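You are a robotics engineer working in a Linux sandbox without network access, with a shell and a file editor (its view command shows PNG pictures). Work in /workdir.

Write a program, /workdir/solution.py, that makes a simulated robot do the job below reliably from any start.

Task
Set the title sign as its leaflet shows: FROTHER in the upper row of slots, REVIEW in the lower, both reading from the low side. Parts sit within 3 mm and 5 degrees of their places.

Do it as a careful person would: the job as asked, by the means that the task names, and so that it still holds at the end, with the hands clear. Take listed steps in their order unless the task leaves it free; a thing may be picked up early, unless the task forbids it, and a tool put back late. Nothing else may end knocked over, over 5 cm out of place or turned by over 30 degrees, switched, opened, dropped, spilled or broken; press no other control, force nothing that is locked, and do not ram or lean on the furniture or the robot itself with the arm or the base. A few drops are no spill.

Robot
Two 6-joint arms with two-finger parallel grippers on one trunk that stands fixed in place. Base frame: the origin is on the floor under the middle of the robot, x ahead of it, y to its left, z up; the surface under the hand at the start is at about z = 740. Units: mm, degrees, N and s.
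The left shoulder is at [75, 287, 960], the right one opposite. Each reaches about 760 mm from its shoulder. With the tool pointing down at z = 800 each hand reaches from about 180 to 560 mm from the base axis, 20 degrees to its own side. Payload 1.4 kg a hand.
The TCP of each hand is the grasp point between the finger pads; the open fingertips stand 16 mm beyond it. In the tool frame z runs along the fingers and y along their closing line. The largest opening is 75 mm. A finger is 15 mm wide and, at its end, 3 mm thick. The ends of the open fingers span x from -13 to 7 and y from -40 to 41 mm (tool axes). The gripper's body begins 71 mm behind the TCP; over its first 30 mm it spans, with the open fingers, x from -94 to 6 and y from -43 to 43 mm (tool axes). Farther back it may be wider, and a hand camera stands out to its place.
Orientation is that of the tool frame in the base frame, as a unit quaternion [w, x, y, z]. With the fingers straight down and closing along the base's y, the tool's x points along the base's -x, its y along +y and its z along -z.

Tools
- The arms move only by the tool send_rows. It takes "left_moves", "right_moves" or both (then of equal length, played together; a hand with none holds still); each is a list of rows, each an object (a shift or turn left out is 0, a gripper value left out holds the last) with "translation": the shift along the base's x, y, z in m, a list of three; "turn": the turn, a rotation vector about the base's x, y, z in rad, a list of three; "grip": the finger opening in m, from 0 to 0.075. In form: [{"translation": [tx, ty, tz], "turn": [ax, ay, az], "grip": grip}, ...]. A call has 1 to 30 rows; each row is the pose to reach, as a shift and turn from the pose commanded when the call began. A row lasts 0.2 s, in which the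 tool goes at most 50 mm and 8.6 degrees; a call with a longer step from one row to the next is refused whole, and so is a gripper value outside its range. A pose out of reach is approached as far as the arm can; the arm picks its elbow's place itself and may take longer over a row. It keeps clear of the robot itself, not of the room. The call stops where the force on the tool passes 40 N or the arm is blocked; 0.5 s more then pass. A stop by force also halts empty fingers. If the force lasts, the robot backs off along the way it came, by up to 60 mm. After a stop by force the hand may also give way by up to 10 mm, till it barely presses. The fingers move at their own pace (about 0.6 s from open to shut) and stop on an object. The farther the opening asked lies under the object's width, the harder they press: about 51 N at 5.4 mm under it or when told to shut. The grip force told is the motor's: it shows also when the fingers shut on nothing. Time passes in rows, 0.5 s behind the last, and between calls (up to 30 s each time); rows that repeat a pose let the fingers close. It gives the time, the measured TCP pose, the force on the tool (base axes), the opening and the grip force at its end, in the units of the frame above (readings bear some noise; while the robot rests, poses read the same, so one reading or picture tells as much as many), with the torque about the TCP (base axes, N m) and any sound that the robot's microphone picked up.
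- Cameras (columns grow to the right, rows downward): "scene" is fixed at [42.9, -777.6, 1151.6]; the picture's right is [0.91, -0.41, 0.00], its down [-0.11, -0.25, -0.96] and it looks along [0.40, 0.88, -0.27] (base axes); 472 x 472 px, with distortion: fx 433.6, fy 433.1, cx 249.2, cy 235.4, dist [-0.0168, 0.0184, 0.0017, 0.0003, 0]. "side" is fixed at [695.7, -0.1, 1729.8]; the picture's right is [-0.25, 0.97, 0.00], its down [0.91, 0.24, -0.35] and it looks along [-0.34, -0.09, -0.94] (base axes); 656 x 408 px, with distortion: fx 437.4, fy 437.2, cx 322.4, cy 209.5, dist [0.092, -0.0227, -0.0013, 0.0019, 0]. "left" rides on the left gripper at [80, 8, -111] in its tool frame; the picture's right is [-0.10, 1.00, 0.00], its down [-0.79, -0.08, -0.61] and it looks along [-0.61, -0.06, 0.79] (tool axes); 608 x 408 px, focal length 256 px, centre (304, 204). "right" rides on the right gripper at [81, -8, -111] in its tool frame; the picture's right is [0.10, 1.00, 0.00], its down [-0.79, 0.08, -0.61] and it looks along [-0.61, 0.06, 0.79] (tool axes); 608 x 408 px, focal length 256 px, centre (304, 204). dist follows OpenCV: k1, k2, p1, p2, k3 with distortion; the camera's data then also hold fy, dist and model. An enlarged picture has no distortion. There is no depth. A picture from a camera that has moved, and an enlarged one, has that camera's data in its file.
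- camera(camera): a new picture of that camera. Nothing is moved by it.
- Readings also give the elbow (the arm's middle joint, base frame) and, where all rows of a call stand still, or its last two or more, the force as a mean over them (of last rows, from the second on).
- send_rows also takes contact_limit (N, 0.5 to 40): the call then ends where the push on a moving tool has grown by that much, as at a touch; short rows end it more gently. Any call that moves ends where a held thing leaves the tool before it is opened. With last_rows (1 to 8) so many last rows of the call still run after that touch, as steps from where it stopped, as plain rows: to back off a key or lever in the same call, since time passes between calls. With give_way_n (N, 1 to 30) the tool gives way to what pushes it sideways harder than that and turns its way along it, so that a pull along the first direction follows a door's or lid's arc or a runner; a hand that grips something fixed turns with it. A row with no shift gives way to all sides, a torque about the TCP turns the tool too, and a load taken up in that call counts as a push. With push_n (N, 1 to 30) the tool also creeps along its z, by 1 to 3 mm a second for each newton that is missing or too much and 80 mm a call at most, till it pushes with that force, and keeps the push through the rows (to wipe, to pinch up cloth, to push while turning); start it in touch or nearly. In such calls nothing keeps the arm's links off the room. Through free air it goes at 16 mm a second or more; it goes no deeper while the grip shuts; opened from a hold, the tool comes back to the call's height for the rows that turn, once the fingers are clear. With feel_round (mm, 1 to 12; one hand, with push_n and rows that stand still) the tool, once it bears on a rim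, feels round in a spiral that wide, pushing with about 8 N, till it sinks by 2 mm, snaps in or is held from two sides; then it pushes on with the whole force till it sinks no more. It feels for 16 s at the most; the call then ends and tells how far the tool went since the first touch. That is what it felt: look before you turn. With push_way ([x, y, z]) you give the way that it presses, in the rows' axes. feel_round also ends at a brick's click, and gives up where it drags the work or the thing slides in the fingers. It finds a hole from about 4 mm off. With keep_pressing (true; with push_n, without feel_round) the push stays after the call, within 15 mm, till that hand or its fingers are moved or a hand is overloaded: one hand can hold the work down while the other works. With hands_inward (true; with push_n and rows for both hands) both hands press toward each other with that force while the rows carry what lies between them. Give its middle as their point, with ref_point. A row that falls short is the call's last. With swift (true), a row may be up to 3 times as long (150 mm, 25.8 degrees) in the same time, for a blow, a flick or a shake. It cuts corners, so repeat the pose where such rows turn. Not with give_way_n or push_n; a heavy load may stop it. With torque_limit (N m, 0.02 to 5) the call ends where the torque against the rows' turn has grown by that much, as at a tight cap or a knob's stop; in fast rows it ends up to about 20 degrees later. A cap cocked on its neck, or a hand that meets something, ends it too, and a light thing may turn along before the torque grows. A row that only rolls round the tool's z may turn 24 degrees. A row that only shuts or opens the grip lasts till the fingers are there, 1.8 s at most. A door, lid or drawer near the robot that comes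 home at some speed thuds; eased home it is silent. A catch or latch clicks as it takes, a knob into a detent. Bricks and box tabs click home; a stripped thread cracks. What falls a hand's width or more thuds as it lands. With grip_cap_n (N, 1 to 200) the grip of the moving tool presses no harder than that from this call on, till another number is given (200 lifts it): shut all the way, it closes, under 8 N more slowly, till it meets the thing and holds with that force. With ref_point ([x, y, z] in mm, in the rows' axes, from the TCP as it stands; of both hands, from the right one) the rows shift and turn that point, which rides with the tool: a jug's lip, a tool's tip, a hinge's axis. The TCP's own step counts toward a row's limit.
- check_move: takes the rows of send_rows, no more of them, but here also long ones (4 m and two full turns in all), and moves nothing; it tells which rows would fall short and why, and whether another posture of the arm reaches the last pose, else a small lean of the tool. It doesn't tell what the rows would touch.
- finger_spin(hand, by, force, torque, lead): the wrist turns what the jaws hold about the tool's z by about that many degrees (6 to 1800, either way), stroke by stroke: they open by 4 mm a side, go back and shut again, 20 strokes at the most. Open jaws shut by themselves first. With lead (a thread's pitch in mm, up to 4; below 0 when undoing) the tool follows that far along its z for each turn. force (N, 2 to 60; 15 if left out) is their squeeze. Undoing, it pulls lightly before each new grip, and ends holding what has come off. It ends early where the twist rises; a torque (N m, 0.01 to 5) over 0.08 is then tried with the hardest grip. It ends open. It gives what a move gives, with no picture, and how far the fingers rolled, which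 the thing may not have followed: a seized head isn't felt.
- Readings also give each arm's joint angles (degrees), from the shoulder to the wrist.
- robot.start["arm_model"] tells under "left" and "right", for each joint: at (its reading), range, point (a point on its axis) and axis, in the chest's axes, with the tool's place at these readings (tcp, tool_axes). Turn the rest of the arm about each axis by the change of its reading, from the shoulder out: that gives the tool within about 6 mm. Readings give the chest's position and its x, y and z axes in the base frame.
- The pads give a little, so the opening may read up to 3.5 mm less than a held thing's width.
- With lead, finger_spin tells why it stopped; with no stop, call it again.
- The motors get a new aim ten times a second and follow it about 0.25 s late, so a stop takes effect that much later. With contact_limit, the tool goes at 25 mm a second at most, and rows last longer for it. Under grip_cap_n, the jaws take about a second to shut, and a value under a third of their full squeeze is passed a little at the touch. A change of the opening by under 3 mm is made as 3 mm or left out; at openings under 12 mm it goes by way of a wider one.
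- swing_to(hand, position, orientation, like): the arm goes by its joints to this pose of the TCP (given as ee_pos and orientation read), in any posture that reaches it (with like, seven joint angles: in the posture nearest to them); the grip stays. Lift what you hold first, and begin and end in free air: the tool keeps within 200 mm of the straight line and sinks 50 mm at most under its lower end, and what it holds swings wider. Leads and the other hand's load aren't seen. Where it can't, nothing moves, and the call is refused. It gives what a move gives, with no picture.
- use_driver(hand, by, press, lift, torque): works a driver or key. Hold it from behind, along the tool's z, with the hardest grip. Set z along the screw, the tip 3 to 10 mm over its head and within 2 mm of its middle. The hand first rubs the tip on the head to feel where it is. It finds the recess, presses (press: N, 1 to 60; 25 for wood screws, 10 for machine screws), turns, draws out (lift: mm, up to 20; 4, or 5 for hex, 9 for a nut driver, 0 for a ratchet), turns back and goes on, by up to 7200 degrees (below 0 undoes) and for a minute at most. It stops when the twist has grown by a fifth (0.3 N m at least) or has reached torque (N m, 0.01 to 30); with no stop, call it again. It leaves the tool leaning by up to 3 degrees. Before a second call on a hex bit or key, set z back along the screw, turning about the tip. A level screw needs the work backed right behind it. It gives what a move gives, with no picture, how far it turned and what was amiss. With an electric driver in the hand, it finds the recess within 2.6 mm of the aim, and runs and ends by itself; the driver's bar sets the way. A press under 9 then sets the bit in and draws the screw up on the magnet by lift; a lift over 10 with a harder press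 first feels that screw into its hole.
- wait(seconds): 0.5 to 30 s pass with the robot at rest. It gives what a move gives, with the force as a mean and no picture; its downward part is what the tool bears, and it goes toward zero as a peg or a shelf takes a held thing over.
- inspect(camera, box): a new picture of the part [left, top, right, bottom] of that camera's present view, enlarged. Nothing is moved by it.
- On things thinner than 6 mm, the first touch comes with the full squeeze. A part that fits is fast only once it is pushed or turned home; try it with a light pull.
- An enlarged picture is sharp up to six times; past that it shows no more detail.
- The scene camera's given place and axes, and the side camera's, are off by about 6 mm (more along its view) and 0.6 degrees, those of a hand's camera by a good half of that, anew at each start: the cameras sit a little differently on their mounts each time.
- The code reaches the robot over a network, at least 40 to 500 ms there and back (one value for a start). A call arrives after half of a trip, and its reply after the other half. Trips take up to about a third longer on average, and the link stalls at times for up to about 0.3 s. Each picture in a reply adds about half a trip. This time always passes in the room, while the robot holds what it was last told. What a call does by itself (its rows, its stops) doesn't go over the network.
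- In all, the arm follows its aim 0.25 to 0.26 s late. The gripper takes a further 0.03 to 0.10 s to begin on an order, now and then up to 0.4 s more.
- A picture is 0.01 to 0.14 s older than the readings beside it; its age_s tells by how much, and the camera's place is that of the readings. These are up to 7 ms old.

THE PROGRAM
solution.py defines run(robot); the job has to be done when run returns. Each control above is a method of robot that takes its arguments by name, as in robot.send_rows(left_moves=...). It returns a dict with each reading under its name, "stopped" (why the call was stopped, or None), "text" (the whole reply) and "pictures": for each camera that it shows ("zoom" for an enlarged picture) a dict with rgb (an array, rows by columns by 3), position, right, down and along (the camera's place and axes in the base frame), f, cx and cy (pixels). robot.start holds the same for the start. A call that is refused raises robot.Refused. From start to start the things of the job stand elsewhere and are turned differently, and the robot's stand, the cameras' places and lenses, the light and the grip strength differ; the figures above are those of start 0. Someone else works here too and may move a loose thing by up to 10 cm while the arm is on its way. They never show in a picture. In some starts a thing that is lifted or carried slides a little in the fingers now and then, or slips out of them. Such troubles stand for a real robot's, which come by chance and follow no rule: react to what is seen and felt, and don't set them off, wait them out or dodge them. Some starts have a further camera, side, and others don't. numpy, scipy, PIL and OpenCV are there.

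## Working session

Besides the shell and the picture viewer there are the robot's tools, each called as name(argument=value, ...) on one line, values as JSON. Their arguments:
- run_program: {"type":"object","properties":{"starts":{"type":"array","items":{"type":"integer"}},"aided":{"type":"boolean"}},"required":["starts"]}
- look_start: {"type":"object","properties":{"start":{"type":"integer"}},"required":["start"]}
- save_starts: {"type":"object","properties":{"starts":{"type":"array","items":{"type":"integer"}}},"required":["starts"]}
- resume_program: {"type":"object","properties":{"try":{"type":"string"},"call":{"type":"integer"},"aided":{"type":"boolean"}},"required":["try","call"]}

Start 0 reads:
t: 0.0
left_ee_pos: [260.0, 88.1, 1020.0]
left_orientation: [0.005, 0.001, 1.0, -0.003]
left_wrist_force: [0.1, -0.4, -0.4]
left_torque: [0.02, -0.01, 0.02]
left_gripper_width: 74.9
left_grip_force: 0.0
left_joint angles: [41.1, 11.2, 0.0, 82.9, 85.1, 90.1, 40.9]
left_elbow: [114.0, 253.0, 1219.2]
right_ee_pos: [296.2, -152.1, 984.0]
right_orientation: [-0.001, -0.001, 1.0, 0.002]
right_wrist_force: [0.0, 0.0, 0.6]
right_torque: [0.01, 0.04, 0.02]
right_gripper_width: 74.9
right_grip_force: 0.1
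right_joint angles: [27.7, 9.7, 0.0, 93.2, 77.1, 89.8, 27.6]
right_elbow: [117.0, -270.0, 1220.1]
chest position: [-0.1, -0.1, 960.0]
chest axes: [[1.0, 0.0, 0.0], [0.0, 1.0, 0.0], [0.0, 0.0, 1.0]]
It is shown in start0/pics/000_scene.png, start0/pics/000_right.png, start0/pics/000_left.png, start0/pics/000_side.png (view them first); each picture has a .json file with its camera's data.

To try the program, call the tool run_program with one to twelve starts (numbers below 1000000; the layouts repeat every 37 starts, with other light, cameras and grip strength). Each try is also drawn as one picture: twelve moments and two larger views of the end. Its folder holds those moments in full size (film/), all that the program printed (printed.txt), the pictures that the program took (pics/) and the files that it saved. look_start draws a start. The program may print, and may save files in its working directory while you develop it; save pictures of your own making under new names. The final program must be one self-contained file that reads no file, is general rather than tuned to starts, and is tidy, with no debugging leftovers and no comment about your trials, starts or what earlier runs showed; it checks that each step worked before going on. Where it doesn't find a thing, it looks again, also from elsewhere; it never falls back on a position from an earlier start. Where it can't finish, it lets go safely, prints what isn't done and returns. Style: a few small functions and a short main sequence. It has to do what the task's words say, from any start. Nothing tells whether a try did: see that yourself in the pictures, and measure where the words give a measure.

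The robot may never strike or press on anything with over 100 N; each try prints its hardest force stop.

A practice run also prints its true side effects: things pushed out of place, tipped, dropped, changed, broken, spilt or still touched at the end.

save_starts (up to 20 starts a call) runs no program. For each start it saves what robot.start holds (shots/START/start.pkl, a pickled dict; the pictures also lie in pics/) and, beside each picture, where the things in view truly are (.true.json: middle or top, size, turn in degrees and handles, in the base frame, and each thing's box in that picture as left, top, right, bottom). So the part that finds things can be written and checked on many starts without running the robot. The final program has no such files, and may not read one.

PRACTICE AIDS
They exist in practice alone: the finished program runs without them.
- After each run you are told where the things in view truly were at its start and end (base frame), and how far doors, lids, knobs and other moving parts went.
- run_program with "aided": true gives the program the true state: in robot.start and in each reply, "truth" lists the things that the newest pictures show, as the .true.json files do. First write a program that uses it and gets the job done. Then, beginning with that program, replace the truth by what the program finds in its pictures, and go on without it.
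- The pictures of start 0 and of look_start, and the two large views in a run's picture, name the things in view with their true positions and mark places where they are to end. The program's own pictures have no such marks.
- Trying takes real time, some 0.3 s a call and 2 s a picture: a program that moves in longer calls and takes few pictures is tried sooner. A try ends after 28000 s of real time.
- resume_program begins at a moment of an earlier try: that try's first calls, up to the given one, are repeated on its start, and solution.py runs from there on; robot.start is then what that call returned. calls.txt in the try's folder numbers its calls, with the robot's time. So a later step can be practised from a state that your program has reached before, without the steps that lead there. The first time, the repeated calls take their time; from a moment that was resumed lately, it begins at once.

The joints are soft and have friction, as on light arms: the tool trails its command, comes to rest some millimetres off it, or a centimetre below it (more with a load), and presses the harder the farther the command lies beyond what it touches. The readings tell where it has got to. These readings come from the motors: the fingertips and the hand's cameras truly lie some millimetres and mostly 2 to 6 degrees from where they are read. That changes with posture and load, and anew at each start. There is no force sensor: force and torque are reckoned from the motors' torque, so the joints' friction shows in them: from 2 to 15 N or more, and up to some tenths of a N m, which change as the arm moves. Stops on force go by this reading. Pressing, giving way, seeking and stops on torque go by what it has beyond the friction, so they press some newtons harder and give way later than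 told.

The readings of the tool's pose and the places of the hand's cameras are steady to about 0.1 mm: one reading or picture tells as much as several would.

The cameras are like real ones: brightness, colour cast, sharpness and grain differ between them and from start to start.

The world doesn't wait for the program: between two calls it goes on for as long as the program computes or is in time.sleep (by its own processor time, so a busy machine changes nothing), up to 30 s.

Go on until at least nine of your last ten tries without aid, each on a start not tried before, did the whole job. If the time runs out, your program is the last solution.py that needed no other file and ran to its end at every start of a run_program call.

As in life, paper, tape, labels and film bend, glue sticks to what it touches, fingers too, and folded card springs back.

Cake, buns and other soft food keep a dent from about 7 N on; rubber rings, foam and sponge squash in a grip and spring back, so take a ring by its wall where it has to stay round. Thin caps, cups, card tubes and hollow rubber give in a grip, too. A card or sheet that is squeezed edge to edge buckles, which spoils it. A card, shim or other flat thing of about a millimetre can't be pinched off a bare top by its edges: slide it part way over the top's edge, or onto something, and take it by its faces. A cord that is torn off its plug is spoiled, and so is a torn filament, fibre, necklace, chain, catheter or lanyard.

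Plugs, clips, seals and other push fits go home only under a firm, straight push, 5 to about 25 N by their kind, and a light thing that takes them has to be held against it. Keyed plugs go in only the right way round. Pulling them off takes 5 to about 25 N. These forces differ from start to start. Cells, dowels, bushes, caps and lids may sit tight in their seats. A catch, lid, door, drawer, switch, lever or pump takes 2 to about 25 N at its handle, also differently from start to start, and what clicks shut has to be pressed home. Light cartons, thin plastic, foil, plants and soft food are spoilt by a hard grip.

```bash
cd /workdir; ls -laR . | head -50; cat start0/pics/*.json; nproc; free -g; python3 -c "import cv2, scipy, numpy; print(cv2.__version__, scipy.__version__, numpy.__version__)"
```

```text
.:
total 16
drwxr-xr-x  4 agent agent 4096 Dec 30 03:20 .
drwxr-xr-x 22 root  root  4096 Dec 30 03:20 ..
drwxr-xr-x  2 agent agent 4096 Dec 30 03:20 pics
drwxr-xr-x  3 agent agent 4096 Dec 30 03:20 start0

./pics:
total 8
drwxr-xr-x 2 agent agent 4096 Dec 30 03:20 .
drwxr-xr-x 4 agent agent 4096 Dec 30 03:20 ..

./start0:
total 12
drwxr-xr-x 3 agent agent 4096 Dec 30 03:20 .
drwxr-xr-x 4 agent agent 4096 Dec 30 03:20 ..
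drwxr-xr-x 2 agent agent 4096 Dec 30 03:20 pics

./start0/pics:
total 1428
drwxr-xr-x 2 agent agent   4096 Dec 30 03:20 .
drwxr-xr-x 3 agent agent   4096 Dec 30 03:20 ..
-rw-r--r-- 1 agent agent    196 Jan  1  1970 000_left.json
-rw-r--r-- 1 agent agent 330849 Jan  1  1970 000_left.png
-rw-r--r-- 1 agent agent    195 Jan  1  1970 000_right.json
-rw-r--r-- 1 agent agent 377979 Jan  1  1970 000_right.png
-rw-r--r-- 1 agent agent    274 Jan  1  1970 000_scene.json
-rw-r--r-- 1 agent agent 316145 Jan  1  1970 000_scene.png
-rw-r--r-- 1 agent agent    273 Jan  1  1970 000_side.json
-rw-r--r-- 1 agent agent 404710 Jan  1  1970 000_side.png
{"position": [178.3, 97.1, 1130.5], "right": [0.0995, 0.995, -0.0054], "down": [0.7794, -0.0746, 0.6221], "along": [0.6187, -0.0661, -0.7829], "f": 255.6, "cx": 304.0, "cy": 204.0, "age_s": 0.027}{"position": [215.5, -161.1, 1095.2], "right": [-0.0995, 0.995, 0.0033], "down": [0.7864, 0.0766, 0.613], "along": [0.6097, 0.0635, -0.7901], "f": 255.6, "cx": 304.0, "cy": 204.0, "age_s": 0.047}{"position": [42.9, -777.6, 1151.6], "right": [0.9118, -0.4107, 0.0], "down": [-0.1112, -0.2469, -0.9626], "along": [0.3954, 0.8777, -0.2708], "f": 433.6, "cx": 249.2, "cy": 235.4, "fy": 433.1, "dist": [-0.0168, 0.0184, 0.0017, 0.0003, 0], "model": "radial", "age_s": 0.019}{"position": [695.7, -0.1, 1729.8], "right": [-0.2514, 0.9679, 0.0], "down": [0.9063, 0.2354, -0.3511], "along": [-0.3398, -0.0883, -0.9363], "f": 437.4, "cx": 322.4, "cy": 209.5, "fy": 437.2, "dist": [0.092, -0.0227, -0.0013, 0.0019, 0], "model": "radial", "age_s": 0.038}2
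               total        used        free      shared  buff/cache   available
Mem:               3           0           3           0           0           3
Swap:              0           0           0
4.12.0 1.16.1 2.3.5
```

View /workdir/start0/pics/000_scene.png

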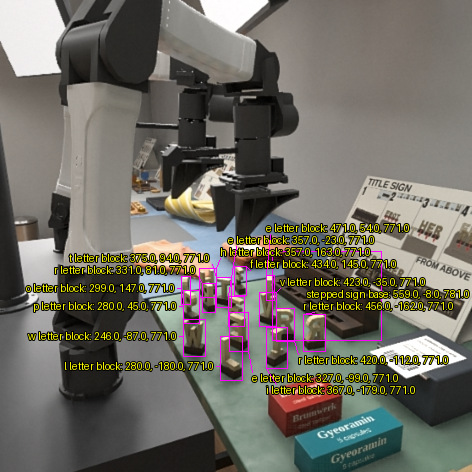

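View /workdir/start0/pics/000_right.png

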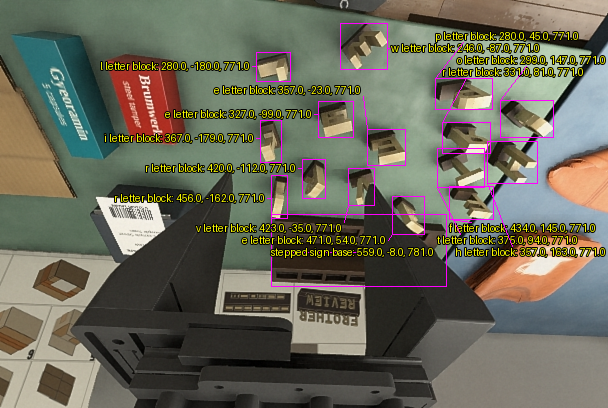

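View /workdir/start0/pics/000_left.png

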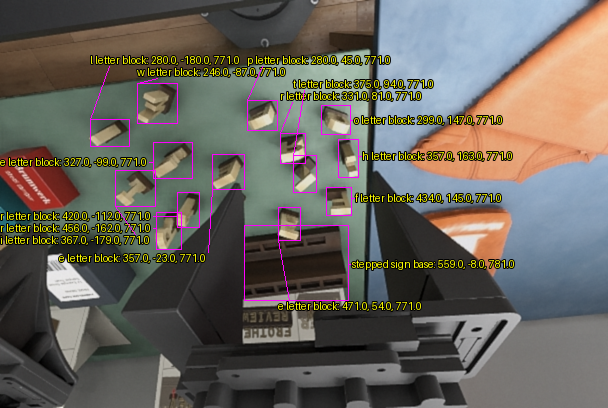

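View /workdir/start0/pics/000_side.png

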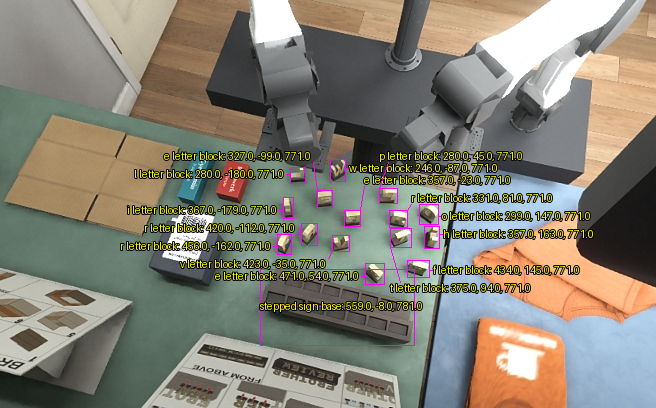

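save_starts(starts=[0,1,2,3,4,5,6,7,8,9,10,11,12,13,14,15,16,17,18,19])

```text
shots/0: start.pkl, pics/000_scene.true.json, pics/000_right.true.json, pics/000_left.true.json, pics/000_side.true.json
shots/1: start.pkl, pics/000_scene.true.json, pics/000_right.true.json, pics/000_left.true.json, pics/000_side.true.json
shots/2: start.pkl, pics/000_scene.true.json, pics/000_right.true.json, pics/000_left.true.json, pics/000_side.true.json
shots/3: start.pkl, pics/000_scene.true.json, pics/000_right.true.json, pics/000_left.true.json, pics/000_side.true.json
shots/4: start.pkl, pics/000_scene.true.json, pics/000_right.true.json, pics/000_left.true.json, pics/000_side.true.json
shots/5: start.pkl, pics/000_scene.true.json, pics/000_right.true.json, pics/000_left.true.json, pics/000_side.true.json
shots/6: start.pkl, pics/000_scene.true.json, pics/000_right.true.json, pics/000_left.true.json, pics/000_side.true.json
shots/7: start.pkl, pics/000_scene.true.json, pics/000_right.true.json, pics/000_left.true.json, pics/000_side.true.json
shots/8: start.pkl, pics/000_scene.true.json, pics/000_right.true.json, pics/000_left.true.json, pics/000_side.true.json
shots/9: start.pkl, pics/000_scene.true.json, pics/000_right.true.json, pics/000_left.true.json, pics/000_side.true.json
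shots/10: start.pkl, pics/000_scene.true.json, pics/000_right.true.json, pics/000_left.true.json, pics/000_side.true.json
shots/11: start.pkl, pics/000_scene.true.json, pics/000_right.true.json, pics/000_left.true.json, pics/000_side.true.json
shots/12: start.pkl, pics/000_scene.true.json, pics/000_right.true.json, pics/000_left.true.json, pics/000_side.true.json
shots/13: start.pkl, pics/000_scene.true.json, pics/000_right.true.json, pics/000_left.true.json, pics/000_side.true.json
shots/14: start.pkl, pics/000_scene.true.json, pics/000_right.true.json, pics/000_left.true.json, pics/000_side.true.json
shots/15: start.pkl, pics/000_scene.true.json, pics/000_right.true.json, pics/000_left.true.json, pics/000_side.true.json
shots/16: start.pkl, pics/000_scene.true.json, pics/000_right.true.json, pics/000_left.true.json, pics/000_side.true.json
shots/17: start.pkl, pics/000_scene.true.json, pics/000_right.true.json, pics/000_left.true.json, pics/000_side.true.json
shots/18: start.pkl, pics/000_scene.true.json, pics/000_right.true.json, pics/000_left.true.json, pics/000_side.true.json
shots/19: start.pkl, pics/000_scene.true.json, pics/000_right.true.json, pics/000_left.true.json, pics/000_side.true.json
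```

save_starts(starts=[20,21,22,23,24,25])

```text
shots/20: start.pkl, pics/000_scene.true.json, pics/000_right.true.json, pics/000_left.true.json, pics/000_side.true.json
shots/21: start.pkl, pics/000_scene.true.json, pics/000_right.true.json, pics/000_left.true.json, pics/000_side.true.json
shots/22: start.pkl, pics/000_scene.true.json, pics/000_right.true.json, pics/000_left.true.json, pics/000_side.true.json
shots/23: start.pkl, pics/000_scene.true.json, pics/000_right.true.json, pics/000_left.true.json, pics/000_side.true.json
shots/24: start.pkl, pics/000_scene.true.json, pics/000_right.true.json, pics/000_left.true.json, pics/000_side.true.json
shots/25: start.pkl, pics/000_scene.true.json, pics/000_right.true.json, pics/000_left.true.json, pics/000_side.true.json
```

```bash
cd /workdir; ls shots/0/pics; cat shots/0/pics/000_side.true.json; python3 -c "
import pickle
s=pickle.load(open('shots/0/start.pkl','rb'))
for k,v in s.items():
    if k=='pictures':
        for c,p in v.items(): print(c,{a:(b if a!='rgb' else b.shape) for a,b in p.items()})
    else: print(k,repr(v))
"; pip list 2>/dev/null; which gcc g++ cc
```

```text
000_left.json
000_left.png
000_left.true.json
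000_right.json
000_right.png
000_right.true.json
000_scene.json
000_scene.png
000_scene.true.json
000_side.json
000_side.png
000_side.true.json
{"time_s": 0.0, "things": [{"name": "stepped sign base", "centre": [559.0, -8.0, 781.0], "size": [312.0, 90.0, 82.0], "yaw": -89.0, "tilt": 0, "foot_top_z": [740.0, 822.0], "box": [260, 269, 414, 345]}, {"name": "f letter block", "centre": [434.0, 145.0, 771.0], "size": [35.0, 18.0, 62.0], "yaw": -93.0, "tilt": 0, "foot_top_z": [740.0, 802.0], "box": [407, 260, 429, 277]}, {"name": "r letter block", "centre": [331.0, 81.0, 771.0], "size": [35.0, 18.0, 62.0], "yaw": 94.0, "tilt": 0, "foot_top_z": [740.0, 802.0], "box": [389, 210, 407, 227]}, {"name": "o letter block", "centre": [299.0, 147.0, 771.0], "size": [35.0, 18.0, 62.0], "yaw": 64.0, "tilt": 0, "foot_top_z": [740.0, 802.0], "box": [419, 204, 438, 224]}, {"name": "t letter block", "centre": [375.0, 94.0, 771.0], "size": [35.0, 18.0, 62.0], "yaw": -52.0, "tilt": 0, "foot_top_z": [740.0, 802.0], "box": [390, 228, 411, 247]}, {"name": "h letter block", "centre": [357.0, 163.0, 771.0], "size": [35.0, 18.0, 62.0], "yaw": -173.0, "tilt": 0, "foot_top_z": [740.0, 802.0], "box": [424, 226, 439, 248]}, {"name": "e letter block", "centre": [327.0, -99.0, 771.0], "size": [35.0, 18.0, 62.0], "yaw": 112.0, "tilt": 0, "foot_top_z": [740.0, 802.0], "box": [317, 190, 332, 207]}, {"name": "r letter block", "centre": [456.0, -162.0, 771.0], "size": [35.0, 18.0, 62.0], "yaw": 173.0, "tilt": 0, "foot_top_z": [740.0, 802.0], "box": [277, 234, 291, 254]}, {"name": "r letter block", "centre": [420.0, -112.0, 771.0], "size": [35.0, 18.0, 62.0], "yaw": -25.0, "tilt": 0, "foot_top_z": [740.0, 802.0], "box": [301, 223, 317, 245]}, {"name": "e letter block", "centre": [357.0, -23.0, 771.0], "size": [35.0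, 18.0, 62.0], "yaw": -70.0, "tilt": 0, "foot_top_z": [740.0, 802.0], "box": [344, 210, 360, 226]}, {"name": "v letter block", "centre": [423.0, -35.0, 771.0], "size": [35.0, 18.0, 62.0], "yaw": -64.0, "tilt": 0, "foot_top_z": [740.0, 802.0], "box": [332, 235, 349, 251]}, {"name": "i letter block", "centre": [367.0, -179.0, 771.0], "size": [35.0, 18.0, 62.0], "yaw": -158.0, "tilt": 0, "foot_top_z": [740.0, 802.0], "box": [283, 197, 293, 218]}, {"name": "e letter block", "centre": [471.0, 54.0, 771.0], "size": [35.0, 18.0, 62.0], "yaw": 60.0, "tilt": 0, "foot_top_z": [740.0, 802.0], "box": [365, 263, 384, 284]}, {"name": "w letter block", "centre": [246.0, -87.0, 771.0], "size": [35.0, 18.0, 62.0], "yaw": -41.0, "tilt": 0, "foot_top_z": [740.0, 802.0], "box": [330, 159, 345, 181]}, {"name": "l letter block", "centre": [280.0, -180.0, 771.0], "size": [35.0, 18.0, 62.0], "yaw": -71.0, "tilt": 0, "foot_top_z": [740.0, 802.0], "box": [290, 167, 305, 183]}, {"name": "p letter block", "centre": [280.0, 45.0, 771.0], "size": [35.0, 18.0, 62.0], "yaw": -75.0, "tilt": 0, "foot_top_z": [740.0, 802.0], "box": [379, 188, 397, 203]}]}stopped None
text 't: 0.0\nleft_ee_pos: [260.0, 88.1, 1020.0]\nleft_orientation: [0.005, 0.001, 1.0, -0.003]\nleft_wrist_force: [0.1, -0.4, -0.4]\nleft_torque: [0.02, -0.01, 0.02]\nleft_gripper_width: 74.9\nleft_grip_force: 0.0\nleft_joint angles: [41.1, 11.2, 0.0, 82.9, 85.1, 90.1, 40.9]\nleft_elbow: [114.0, 253.0, 1219.2]\nright_ee_pos: [296.2, -152.1, 984.0]\nright_orientation: [-0.001, -0.001, 1.0, 0.002]\nright_wrist_force: [0.0, 0.0, 0.6]\nright_torque: [0.01, 0.04, 0.02]\nright_gripper_width: 74.9\nright_grip_force: 0.1\nright_joint angles: [27.7, 9.7, 0.0, 93.2, 77.1, 89.8, 27.6]\nright_elbow: [117.0, -270.0, 1220.1]\nchest position: [-0.1, -0.1,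 960.0]\nchest axes: [[1.0, 0.0, 0.0], [0.0, 1.0, 0.0], [0.0, 0.0, 1.0]]'
t 0.0
left_ee_pos [260.0, 88.1, 1020.0]
left_orientation [0.005, 0.001, 1.0, -0.003]
left_wrist_force [0.1, -0.4, -0.4]
left_torque [0.02, -0.01, 0.02]
left_gripper_width 74.9
left_grip_force 0.0
left_joint angles [41.1, 11.2, 0.0, 82.9, 85.1, 90.1, 40.9]
left_elbow [114.0, 253.0, 1219.2]
right_ee_pos [296.2, -152.1, 984.0]
right_orientation [-0.001, -0.001, 1.0, 0.002]
right_wrist_force [0.0, 0.0, 0.6]
right_torque [0.01, 0.04, 0.02]
right_gripper_width 74.9
right_grip_force 0.1
right_joint angles [27.7, 9.7, 0.0, 93.2, 77.1, 89.8, 27.6]
right_elbow [117.0, -270.0, 1220.1]
chest position [-0.1, -0.1, 960.0]
chest axes [[1.0, 0.0, 0.0], [0.0, 1.0, 0.0], [0.0, 0.0, 1.0]]
scene {'position': array([  42.9, -777.6, 1151.6]), 'right': array([ 0.9118, -0.4107,  0.    ]), 'down': array([-0.1112, -0.2469, -0.9626]), 'along': array([ 0.3954,  0.8777, -0.2708]), 'f': 433.6, 'cx': 249.2, 'cy': 235.4, 'fy': 433.1, 'dist': array([-0.0168,  0.0184,  0.0017,  0.0003,  0.    ]), 'model': 'radial', 'age_s': 0.019, 'rgb': (472, 472, 3)}
right {'position': array([ 215.5, -161.1, 1095.2]), 'right': array([-0.0995,  0.995 ,  0.0033]), 'down': array([0.7864, 0.0766, 0.613 ]), 'along': array([ 0.6097,  0.0635, -0.7901]), 'f': 255.6, 'cx': 304.0, 'cy': 204.0, 'age_s': 0.047, 'rgb': (408, 608, 3)}
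left {'position': array([ 178.3,   97.1, 1130.5]), 'right': array([ 0.0995,  0.995 , -0.0054]), 'down': array([ 0.7794, -0.0746,  0.6221]), 'along': array([ 0.6187, -0.0661, -0.7829]), 'f': 255.6, 'cx': 304.0, 'cy': 204.0, 'age_s': 0.027, 'rgb': (408, 608, 3)}
side {'position': array([ 6.9570e+02, -1.0000e-01,  1.7298e+03]), 'right': array([-0.2514,  0.9679,  0.    ]), 'down': array([ 0.9063,  0.2354, -0.3511]), 'along': array([-0.3398, -0.0883, -0.9363]), 'f': 437.4, 'cx': 322.4, 'cy': 209.5, 'fy': 437.2, 'dist': array([ 0.092 , -0.0227, -0.0013,  0.0019,  0.    ]), 'model': 'radial', 'age_s': 0.038, 'rgb': (408, 656, 3)}
arm_model {'left': {'at': [41.07, 11.25, 0.0, 82.95, 85.11, 90.14, 40.94], 'range': [[-148.0, 173.0], [-88.0, 118.0], [0.0, 0.0], [2.0, 175.0], [-88.0, 88.0], [2.0, 178.0], [-118.0, 118.0]], 'point': [[60.0, 300.0, -40.9], [75.1, 286.8, 0.0], [75.1, 286.8, 0.0], [113.9, 253.0, 258.9], [301.4, 89.6, 300.8], [331.9, 63.1, 227.3], [302.5, 88.8, 191.5]], 'axis': [[0.0, 0.0, -1.0], [0.657, 0.7539, 0.0], [0.0, 0.0, 0.0], [0.657, 0.7539, 0.0], [0.657, 0.7539, 0.0], [0.7539, -0.6569, 0.0121], [-0.0108, 0.0061, 0.9999]], 'slides': [False, False, False, False, False, False, False], 'tcp': [259.9, 88.1, 60.1], 'tool_axes': [[-0.9999, 0.0022, -0.0108], [0.0023, 1.0, -0.006], [0.0108, -0.0061, -0.9999]]}, 'right': {'at': [27.69, 9.67, 0.0, 93.17, 77.11, 89.78, 27.58], 'range': [[-148.0, 173.0], [-88.0, 118.0], [0.0, 0.0], [2.0, 175.0], [-88.0, 88.0], [2.0, 178.0], [-118.0, 118.0]], 'point': [[60.0, -300.0, -40.9], [77.7, -290.7, 0.0], [77.7, -290.7, 0.0], [117.0, -270.1, 260.3], [340.3, -152.9, 264.3], [375.3, -134.5, 190.3], [340.3, -152.7, 155.0]], 'axis': [[0.0, 0.0, 1.0], [-0.4647, 0.8855, 0.0], [0.0, 0.0, 0.0], [-0.4647, 0.8855, 0.0], [-0.4647, 0.8855, 0.0], [-0.8855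, -0.4647, -0.0009], [-0.001, 0.0038, -1.0]], 'slides': [False, False, False, False, False, False, False], 'tcp': [296.2, -152.3, 24.1], 'tool_axes': [[-1.0, -0.0019, 0.001], [-0.0019, 1.0, 0.0038], [-0.001, 0.0038, -1.0]]}}which: no gcc in (/usr/local/sbin:/usr/local/bin:/usr/sbin:/usr/bin:/sbin:/bin)
which: no g++ in (/usr/local/sbin:/usr/local/bin:/usr/sbin:/usr/bin:/sbin:/bin)
which: no cc in (/usr/local/sbin:/usr/local/bin:/usr/sbin:/usr/bin:/sbin:/bin)
```

```bash
cd /workdir; python3 -c "
import json,glob,pickle,cv2,numpy as np
for i in range(26):
    s=pickle.load(open(f'shots/{i}/start.pkl','rb'))
    th={}
    for f in glob.glob(f'shots/{i}/pics/*.true.json'):
        for t in json.load(open(f))['things']:
            th[(t['name'],tuple(t['centre']))]=t
    b=[t for t in th.values() if 'letter' not in t['name']]
    L=[t for t in th.values() if 'letter' in t['name']]
    c=np.array([t['centre'] for t in L])
    print(i,list(s['pictures']),[(t['name'],t['centre'],t['size'],t['yaw']) for t in b],''.join(t['name'][0] for t in L),c.min(0),c.max(0),set(tuple(t['size']) for t in L), s['left_ee_pos'],s['right_ee_pos'],s['chest position'])
"; python3 -m pip list 2>/dev/null; python3 -c "
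import pkgutil; print([m.name for m in pkgutil.iter_modules() if not m.name.startswith('_')])"; python3 --version
```

```text
0 ['scene', 'right', 'left', 'side'] [('stepped sign base', [559.0, -8.0, 781.0], [312.0, 90.0, 82.0], -89.0)] frotherreviewlp [ 246. -180.  771.] [471. 163. 771.] {(35.0, 18.0, 62.0)} [260.0, 88.1, 1020.0] [296.2, -152.1, 984.0] [-0.1, -0.1, 960.0]
1 ['scene', 'right', 'left', 'side'] [('stepped sign base', [581.0, -119.0, 781.0], [312.0, 90.0, 82.0], -92.0)] frotherreviewlp [ 294. -325.  771.] [670. 111. 771.] {(35.0, 18.0, 62.0)} [272.2, 27.4, 985.2] [323.2, -225.6, 984.3] [0.2, -0.0, 960.1]
2 ['scene', 'right', 'left', 'side'] [('stepped sign base', [596.0, -142.0, 781.0], [312.0, 90.0, 82.0], 92.0)] frotherreviewpl [ 257. -321.  771.] [510.  60. 771.] {(35.0, 18.0, 62.0)} [268.8, 52.8, 985.4] [314.5, -240.4, 984.9] [0.1, 0.1, 960.1]
['cv2', 'robot_link', 'abc', 'antigravity', 'argparse', 'ast', 'asyncio', 'base64', 'bdb', 'bisect', 'bz2', 'cProfile', 'calendar', 'cmd', 'code', 'codecs', 'codeop', 'collections', 'colorsys', 'compileall', 'concurrent', 'configparser', 'contextlib', 'contextvars', 'copy', 'copyreg', 'csv', 'ctypes', 'curses', 'dataclasses', 'datetime', 'dbm', 'decimal', 'difflib', 'dis', 'doctest', 'email', 'encodings', 'ensurepip', 'enum', 'filecmp', 'fileinput', 'fnmatch', 'fractions', 'ftplib', 'functools', 'genericpath', 'getopt', 'getpass', 'gettext', 'glob', 'graphlib', 'gzip', 'hashlib', 'heapq', 'hmac', 'html', 'http', 'idlelib', 'imaplib', 'importlib', 'inspect', 'io', 'ipaddress', 'json', 'keyword', 'linecache', 'locale', 'logging', 'lzma', 'mailbox', 'mimetypes', 'modulefinder', 'multiprocessing', 'netrc', 'ntpath', 'nturl2path', 'numbers', 'opcode', 'operator', 'optparse', 'os', 'pathlib', 'pdb', 'pickle', 'pickletools',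 'pkgutil', 'platform', 'plistlib', 'poplib', 'posixpath', 'pprint', 'profile', 'pstats', 'pty', 'py_compile', 'pyclbr', 'pydoc', 'pydoc_data', 'queue', 'quopri', 'random', 're', 'reprlib', 'rlcompleter', 'runpy', 'sched', 'secrets', 'selectors', 'shelve', 'shlex', 'shutil', 'signal', 'site', 'smtplib', 'socket', 'socketserver', 'sqlite3', 'sre_compile', 'sre_constants', 'sre_parse', 'ssl', 'stat', 'statistics', 'string', 'stringprep', 'struct', 'subprocess', 'symtable', 'sysconfig', 'tabnanny', 'tarfile', 'tempfile', 'test', 'textwrap', 'this', 'threading', 'timeit', 'tkinter', 'token', 'tokenize', 'tomllib', 'trace', 'traceback', 'tracemalloc', 'tty', 'turtle', 'turtledemo', 'types', 'typing', 'unittest', 'urllib', 'uuid', 'venv', 'warnings', 'wave', 'weakref', 'webbrowser', 'wsgiref', 'xml', 'xmlrpc', 'zipapp', 'zipfile', 'zipimport', 'zoneinfo', 'array', 'binascii', 'cmath', 'fcntl', 'grp', 'math', 'mmap', 'pyexpat', 'readline', 'resource', 'select', 'syslog', 'termios', 'unicodedata', 'xxlimited', 'xxlimited_35', 'xxsubtype', 'zlib', 'OpenGL', 'PIL', 'absl', 'etils', 'fsspec', 'glfw', 'importlib_resources', 'mujoco', 'numpy', 'scipy', 'typing_extensions', 'zipp']
Python 3.13.15Traceback (most recent call last):
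  File "<string>", line 12, in <module>
    print(i,list(s['pictures']),[(t['name'],t['centre'],t['size'],t['yaw']) for t in b],''.join(t['name'][0] for t in L),c.min(0),c.max(0),set(tuple(t['size']) for t in L), s['left_ee_pos'],s['right_ee_pos'],s['chest position'])
                                                        ~^^^^^^^^
KeyError: 'size'
```

```bash
cd /workdir; cat > lib0.py <<'E'
import json,glob,pickle,cv2,numpy as np
def load(i):
    s=pickle.load(open(f'/workdir/shots/{i}/start.pkl','rb'))
    th={}
    for f in glob.glob(f'/workdir/shots/{i}/pics/*.true.json'):
        for t in json.load(open(f))['things']:
            if 'centre' not in t or 'size' not in t: 
                th[(t['name'],'x')]=t;continue
            th[(t['name'],tuple(t['centre']))]=t
    return s,list(th.values())
E
python3 -c "
from lib0 import *
for i in range(26):
    s,th=load(i)
    b=[t for t in th if 'letter' not in t['name'] or 'size' not in t]
    L=[t for t in th if 'letter' in t['name'] and 'size' in t]
    c=np.array([t['centre'] for t in L])
    print(i,len(s['pictures']),[(t['centre'],t['yaw']) if 'size' in t else t for t in b],''.join(t['name'][0] for t in L),c.min(0),c.max(0),set(tuple(t['size']) for t in L), s['left_ee_pos'],s['right_ee_pos'])
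"
```

```text
0 4 [([559.0, -8.0, 781.0], -89.0)] frotherreviewlp [ 246. -180.  771.] [471. 163. 771.] {(35.0, 18.0, 62.0)} [260.0, 88.1, 1020.0] [296.2, -152.1, 984.0]
1 4 [([581.0, -119.0, 781.0], -92.0)] frotherreviewlp [ 294. -325.  771.] [670. 111. 771.] {(35.0, 18.0, 62.0)} [272.2, 27.4, 985.2] [323.2, -225.6, 984.3]
2 4 [([596.0, -142.0, 781.0], 92.0)] frotherreviewpl [ 257. -321.  771.] [510.  60. 771.] {(35.0, 18.0, 62.0)} [268.8, 52.8, 985.4] [314.5, -240.4, 984.9]
3 4 [([557.0, -93.0, 781.0], -91.0), {'name': 'orange t-shirt', 'centre': [310.0, 445.0, 749.0], 'corners': [[166.0, 468.0, 763.0], [379.0, 216.0, 742.0], [463.0, 427.0, 742.0], [365.0, 611.0, 750.0]], 'top_z': 775.0, 'own_corners': [[338.0, 460.0, 748.0], [416.0, 539.0, 755.0], [390.0, 220.0, 741.0], [411.0, 512.0, 748.0]], 'lies_open': 0.46, 'neck': [434.0, 475.0, 742.0], 'box': [191, 0, 467, 185]}] frotherreviewl [ 271. -306.  771.] [642. 124. 771.] {(35.0, 18.0, 62.0)} [295.4, 409.5, 983.2] [276.6, -189.7, 1016.5]
4 4 [([613.0, -162.0, 781.0], -82.0), {'name': 'orange t-shirt', 'centre': [360.0, 345.0, 749.0], 'corners': [[216.0, 368.0, 763.0], [429.0, 116.0, 742.0], [513.0, 327.0, 742.0], [414.0, 511.0, 750.0]], 'top_z': 775.0, 'own_corners': [[388.0, 361.0, 748.0], [465.0, 439.0, 755.0], [440.0, 121.0, 741.0], [461.0, 412.0, 748.0]], 'lies_open': 0.46, 'neck': [484.0, 376.0, 742.0], 'box': [135, 0, 397, 200]}] frotherreviewl [ 320. -416.  771.] [641. -19. 771.] {(35.0, 18.0, 62.0)} [309.0, 376.8, 981.4] [283.3, -338.9, 983.4]
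5 4 [([617.0, -180.0, 781.0], -96.0)] frotherreviewlp [ 312. -313.  771.] [497. 105. 771.] {(35.0, 18.0, 62.0)} [263.8, 72.3, 985.3] [327.8, -218.5, 985.4]
6 4 [([565.0, -26.0, 781.0], -88.0), {'name': 'orange t-shirt', 'centre': [310.0, 445.0, 749.0], 'corners': [[166.0, 468.0, 763.0], [379.0, 216.0, 742.0], [463.0, 427.0, 742.0], [365.0, 611.0, 750.0]], 'top_z': 775.0, 'own_corners': [[338.0, 460.0, 748.0], [416.0, 539.0, 755.0], [390.0, 220.0, 741.0], [411.0, 512.0, 748.0]], 'lies_open': 0.46, 'neck': [434.0, 475.0, 742.0], 'box': [151, 0, 413, 186]}] frotherreviewl [ 269. -338.  771.] [536. 115. 771.] {(35.0, 18.0, 62.0)} [274.4, 443.4, 984.1] [307.1, -128.8, 985.2]
7 4 [([577.0, -58.0, 781.0], -85.0), ([395.0, -465.0, 760.0], 0.0)] frotherreviewp [ 317. -313.  771.] [677.  90. 771.] {(35.0, 18.0, 62.0)} [261.2, 84.4, 1006.7] [241.4, -485.4, 1003.3]
8 4 [([590.0, -187.0, 781.0], -89.0)] frotherreviewpl [ 298. -393.  771.] [706. -39. 771.] {(35.0, 18.0, 62.0)} [270.3, 41.7, 984.6] [299.5, -255.3, 1032.1]
9 4 [([567.0, -90.0, 781.0], -88.0)] frotherreviewlp [ 274. -265.  771.] [616. 180. 771.] {(35.0, 18.0, 62.0)} [295.0, 156.0, 1024.5] [296.7, -147.1, 1009.7]
10 4 [([540.0, -30.0, 781.0], -90.0)] frotherreviewlp [ 280. -230.  771.] [632. 168. 771.] {(35.0, 18.0, 62.0)} [309.8, 124.7, 984.5] [291.0, -164.5, 984.0]
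11 4 [([590.0, -130.0, 781.0], -90.0)] frotherreviewlp [ 313. -322.  771.] [686.  63. 771.] {(35.0, 18.0, 62.0)} [261.0, 85.9, 1027.9] [312.2, -241.9, 984.1]
12 4 [([558.0, 5.0, 781.0], 81.0), ([345.0, -465.0, 760.0], 0.0)] frotherreviewp [ 280. -266.  771.] [520. 126. 771.] {(35.0, 18.0, 62.0)} [261.5, 82.0, 985.2] [246.6, -480.5, 1003.1]
13 4 [([490.0, -30.0, 781.0], -90.0)] frotherreviewpl [ 208. -198.  771.] [596. 160. 771.] {(35.0, 18.0, 62.0)} [309.1, 122.5, 984.5] [316.7, -103.0, 984.3]
14 4 [([587.0, -38.0, 781.0], -91.0)] frotherreviewlp [ 330. -212.  771.] [689. 178. 771.] {(35.0, 18.0, 62.0)} [287.4, 168.4, 1009.0] [311.1, -113.8, 984.1]
15 4 [([687.0, 73.0, 781.0], 92.0), {'name': 'brown carton left bottom flap', 'centre': [413.0, -510.0, 748.0], 'handles': [[385.0, -532.0, 749.0]], 'moves': 'turns', 'axis': [0.0, -1.0, 0.03], 'pivot': [448.0, -510.0, 748.0], 'now': 0.0, 'shut_open': [90.0, 0.0]}] frotherreviewp [ 358. -241.  771.] [696. 226. 771.] {(35.0, 18.0, 62.0)} [337.4, 203.2, 985.3] [287.2, -427.3, 982.5]
16 4 [([548.0, -77.0, 781.0], -82.0), {'name': 'orange t-shirt', 'centre': [310.0, 445.0, 749.0], 'corners': [[166.0, 468.0, 763.0], [379.0, 216.0, 742.0], [463.0, 427.0, 742.0], [365.0, 611.0, 750.0]], 'top_z': 775.0, 'own_corners': [[338.0, 460.0, 748.0], [416.0, 539.0, 755.0], [390.0, 220.0, 741.0], [411.0, 512.0, 748.0]], 'lies_open': 0.46, 'neck': [434.0, 475.0, 742.0], 'box': [173, 0, 455, 180]}] frotherreviewl [ 265. -296.  771.] [568. 126. 771.] {(35.0, 18.0, 62.0)} [295.0, 409.5, 981.6] [291.2, -267.3, 983.8]
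17 4 [([604.0, -137.0, 781.0], 91.0)] frotherreviewlp [ 344. -368.  771.] [654.  82. 771.] {(35.0, 18.0, 62.0)} [264.0, 68.9, 986.4] [325.6, -222.4, 985.0]
18 4 [([609.0, -211.0, 781.0], -80.0)] frotherreviewlp [ 313. -414.  771.] [571.  24. 771.] {(35.0, 18.0, 62.0)} [269.4, 49.4, 984.3] [331.8, -273.3, 984.2]
19 4 [([688.0, -75.0, 781.0], -91.0), {'name': 'orange t-shirt', 'centre': [410.0, 395.0, 749.0], 'corners': [[266.0, 418.0, 763.0], [479.0, 166.0, 742.0], [563.0, 377.0, 742.0], [465.0, 561.0, 750.0]], 'top_z': 775.0, 'own_corners': [[438.0, 410.0, 748.0], [516.0, 489.0, 755.0], [490.0, 170.0, 741.0], [511.0, 462.0, 748.0]], 'lies_open': 0.46, 'neck': [534.0, 425.0, 742.0], 'box': [184, 65, 409, 236]}, ([445.0, -515.0, 760.0], 0.0)] frotherreview [ 373. -358.  771.] [600.  40. 771.] {(35.0, 18.0, 62.0)} [294.3, 409.7, 981.8] [217.0, -505.2, 1030.5]
20 4 [([542.0, 19.0, 781.0], 79.0), ([345.0, -465.0, 760.0], 0.0)] frotherreviewp [ 269. -306.  771.] [527. 133. 771.] {(35.0, 18.0, 62.0)} [266.7, 56.0, 1014.9] [239.5, -487.8, 983.1]
21 4 [([582.0, 4.0, 781.0], -88.0)] frotherreviewpl [ 313. -214.  771.] [667. 239. 771.] {(35.0, 18.0, 62.0)} [303.3, 135.6, 984.3] [314.9, -109.0, 984.3]
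22 4 [([565.0, -54.0, 781.0], -87.0), ([345.0, -465.0, 760.0], 0.0)] frotherreviewp [ 280. -290.  771.] [510. 109. 771.] {(35.0, 18.0, 62.0)} [269.0, 49.6, 984.6] [230.7, -495.2, 1012.0]
23 4 [([577.0, -57.0, 781.0], -90.0)] frotherreviewlp [ 316. -309.  771.] [654. 116. 771.] {(35.0, 18.0, 62.0)} [307.4, 126.1, 984.9] [293.0, -157.4, 983.8]
24 4 [([490.0, -30.0, 781.0], -90.0)] frotherreviewpl [ 198. -240.  771.] [578. 176. 771.] {(35.0, 18.0, 62.0)} [255.2, 95.0, 1022.5] [262.6, -85.7, 1031.1]
25 4 [([624.0, -258.0, 781.0], -89.0)] frotherreviewpl [ 307. -335.  771.] [649.  -2. 771.] {(35.0, 18.0, 62.0)} [273.1, 17.5, 985.7] [317.6, -233.3, 1030.8]
```

```bash
cd /workdir; mkdir -p v; python3 -c "
from lib0 import *
for cam in ['side','scene','left','right']:
  for k in range(2):
    ims=[]
    for i in range(k*12,k*12+12):
        s,th=load(i)
        im=s['pictures'][cam]['rgb'][:,:,::-1].copy()
        im=cv2.resize(im,(608,408)) if cam!='scene' else cv2.resize(im,(472,472))
        cv2.putText(im,str(i),(5,25),0,0.9,(0,0,255),2)
        ims.append(im)
    cv2.imwrite(f'v/m_{cam}{k}.jpg',np.vstack([np.hstack(ims[j*3:j*3+3]) for j in range(4)]))
"
```

```text
(no output)
```

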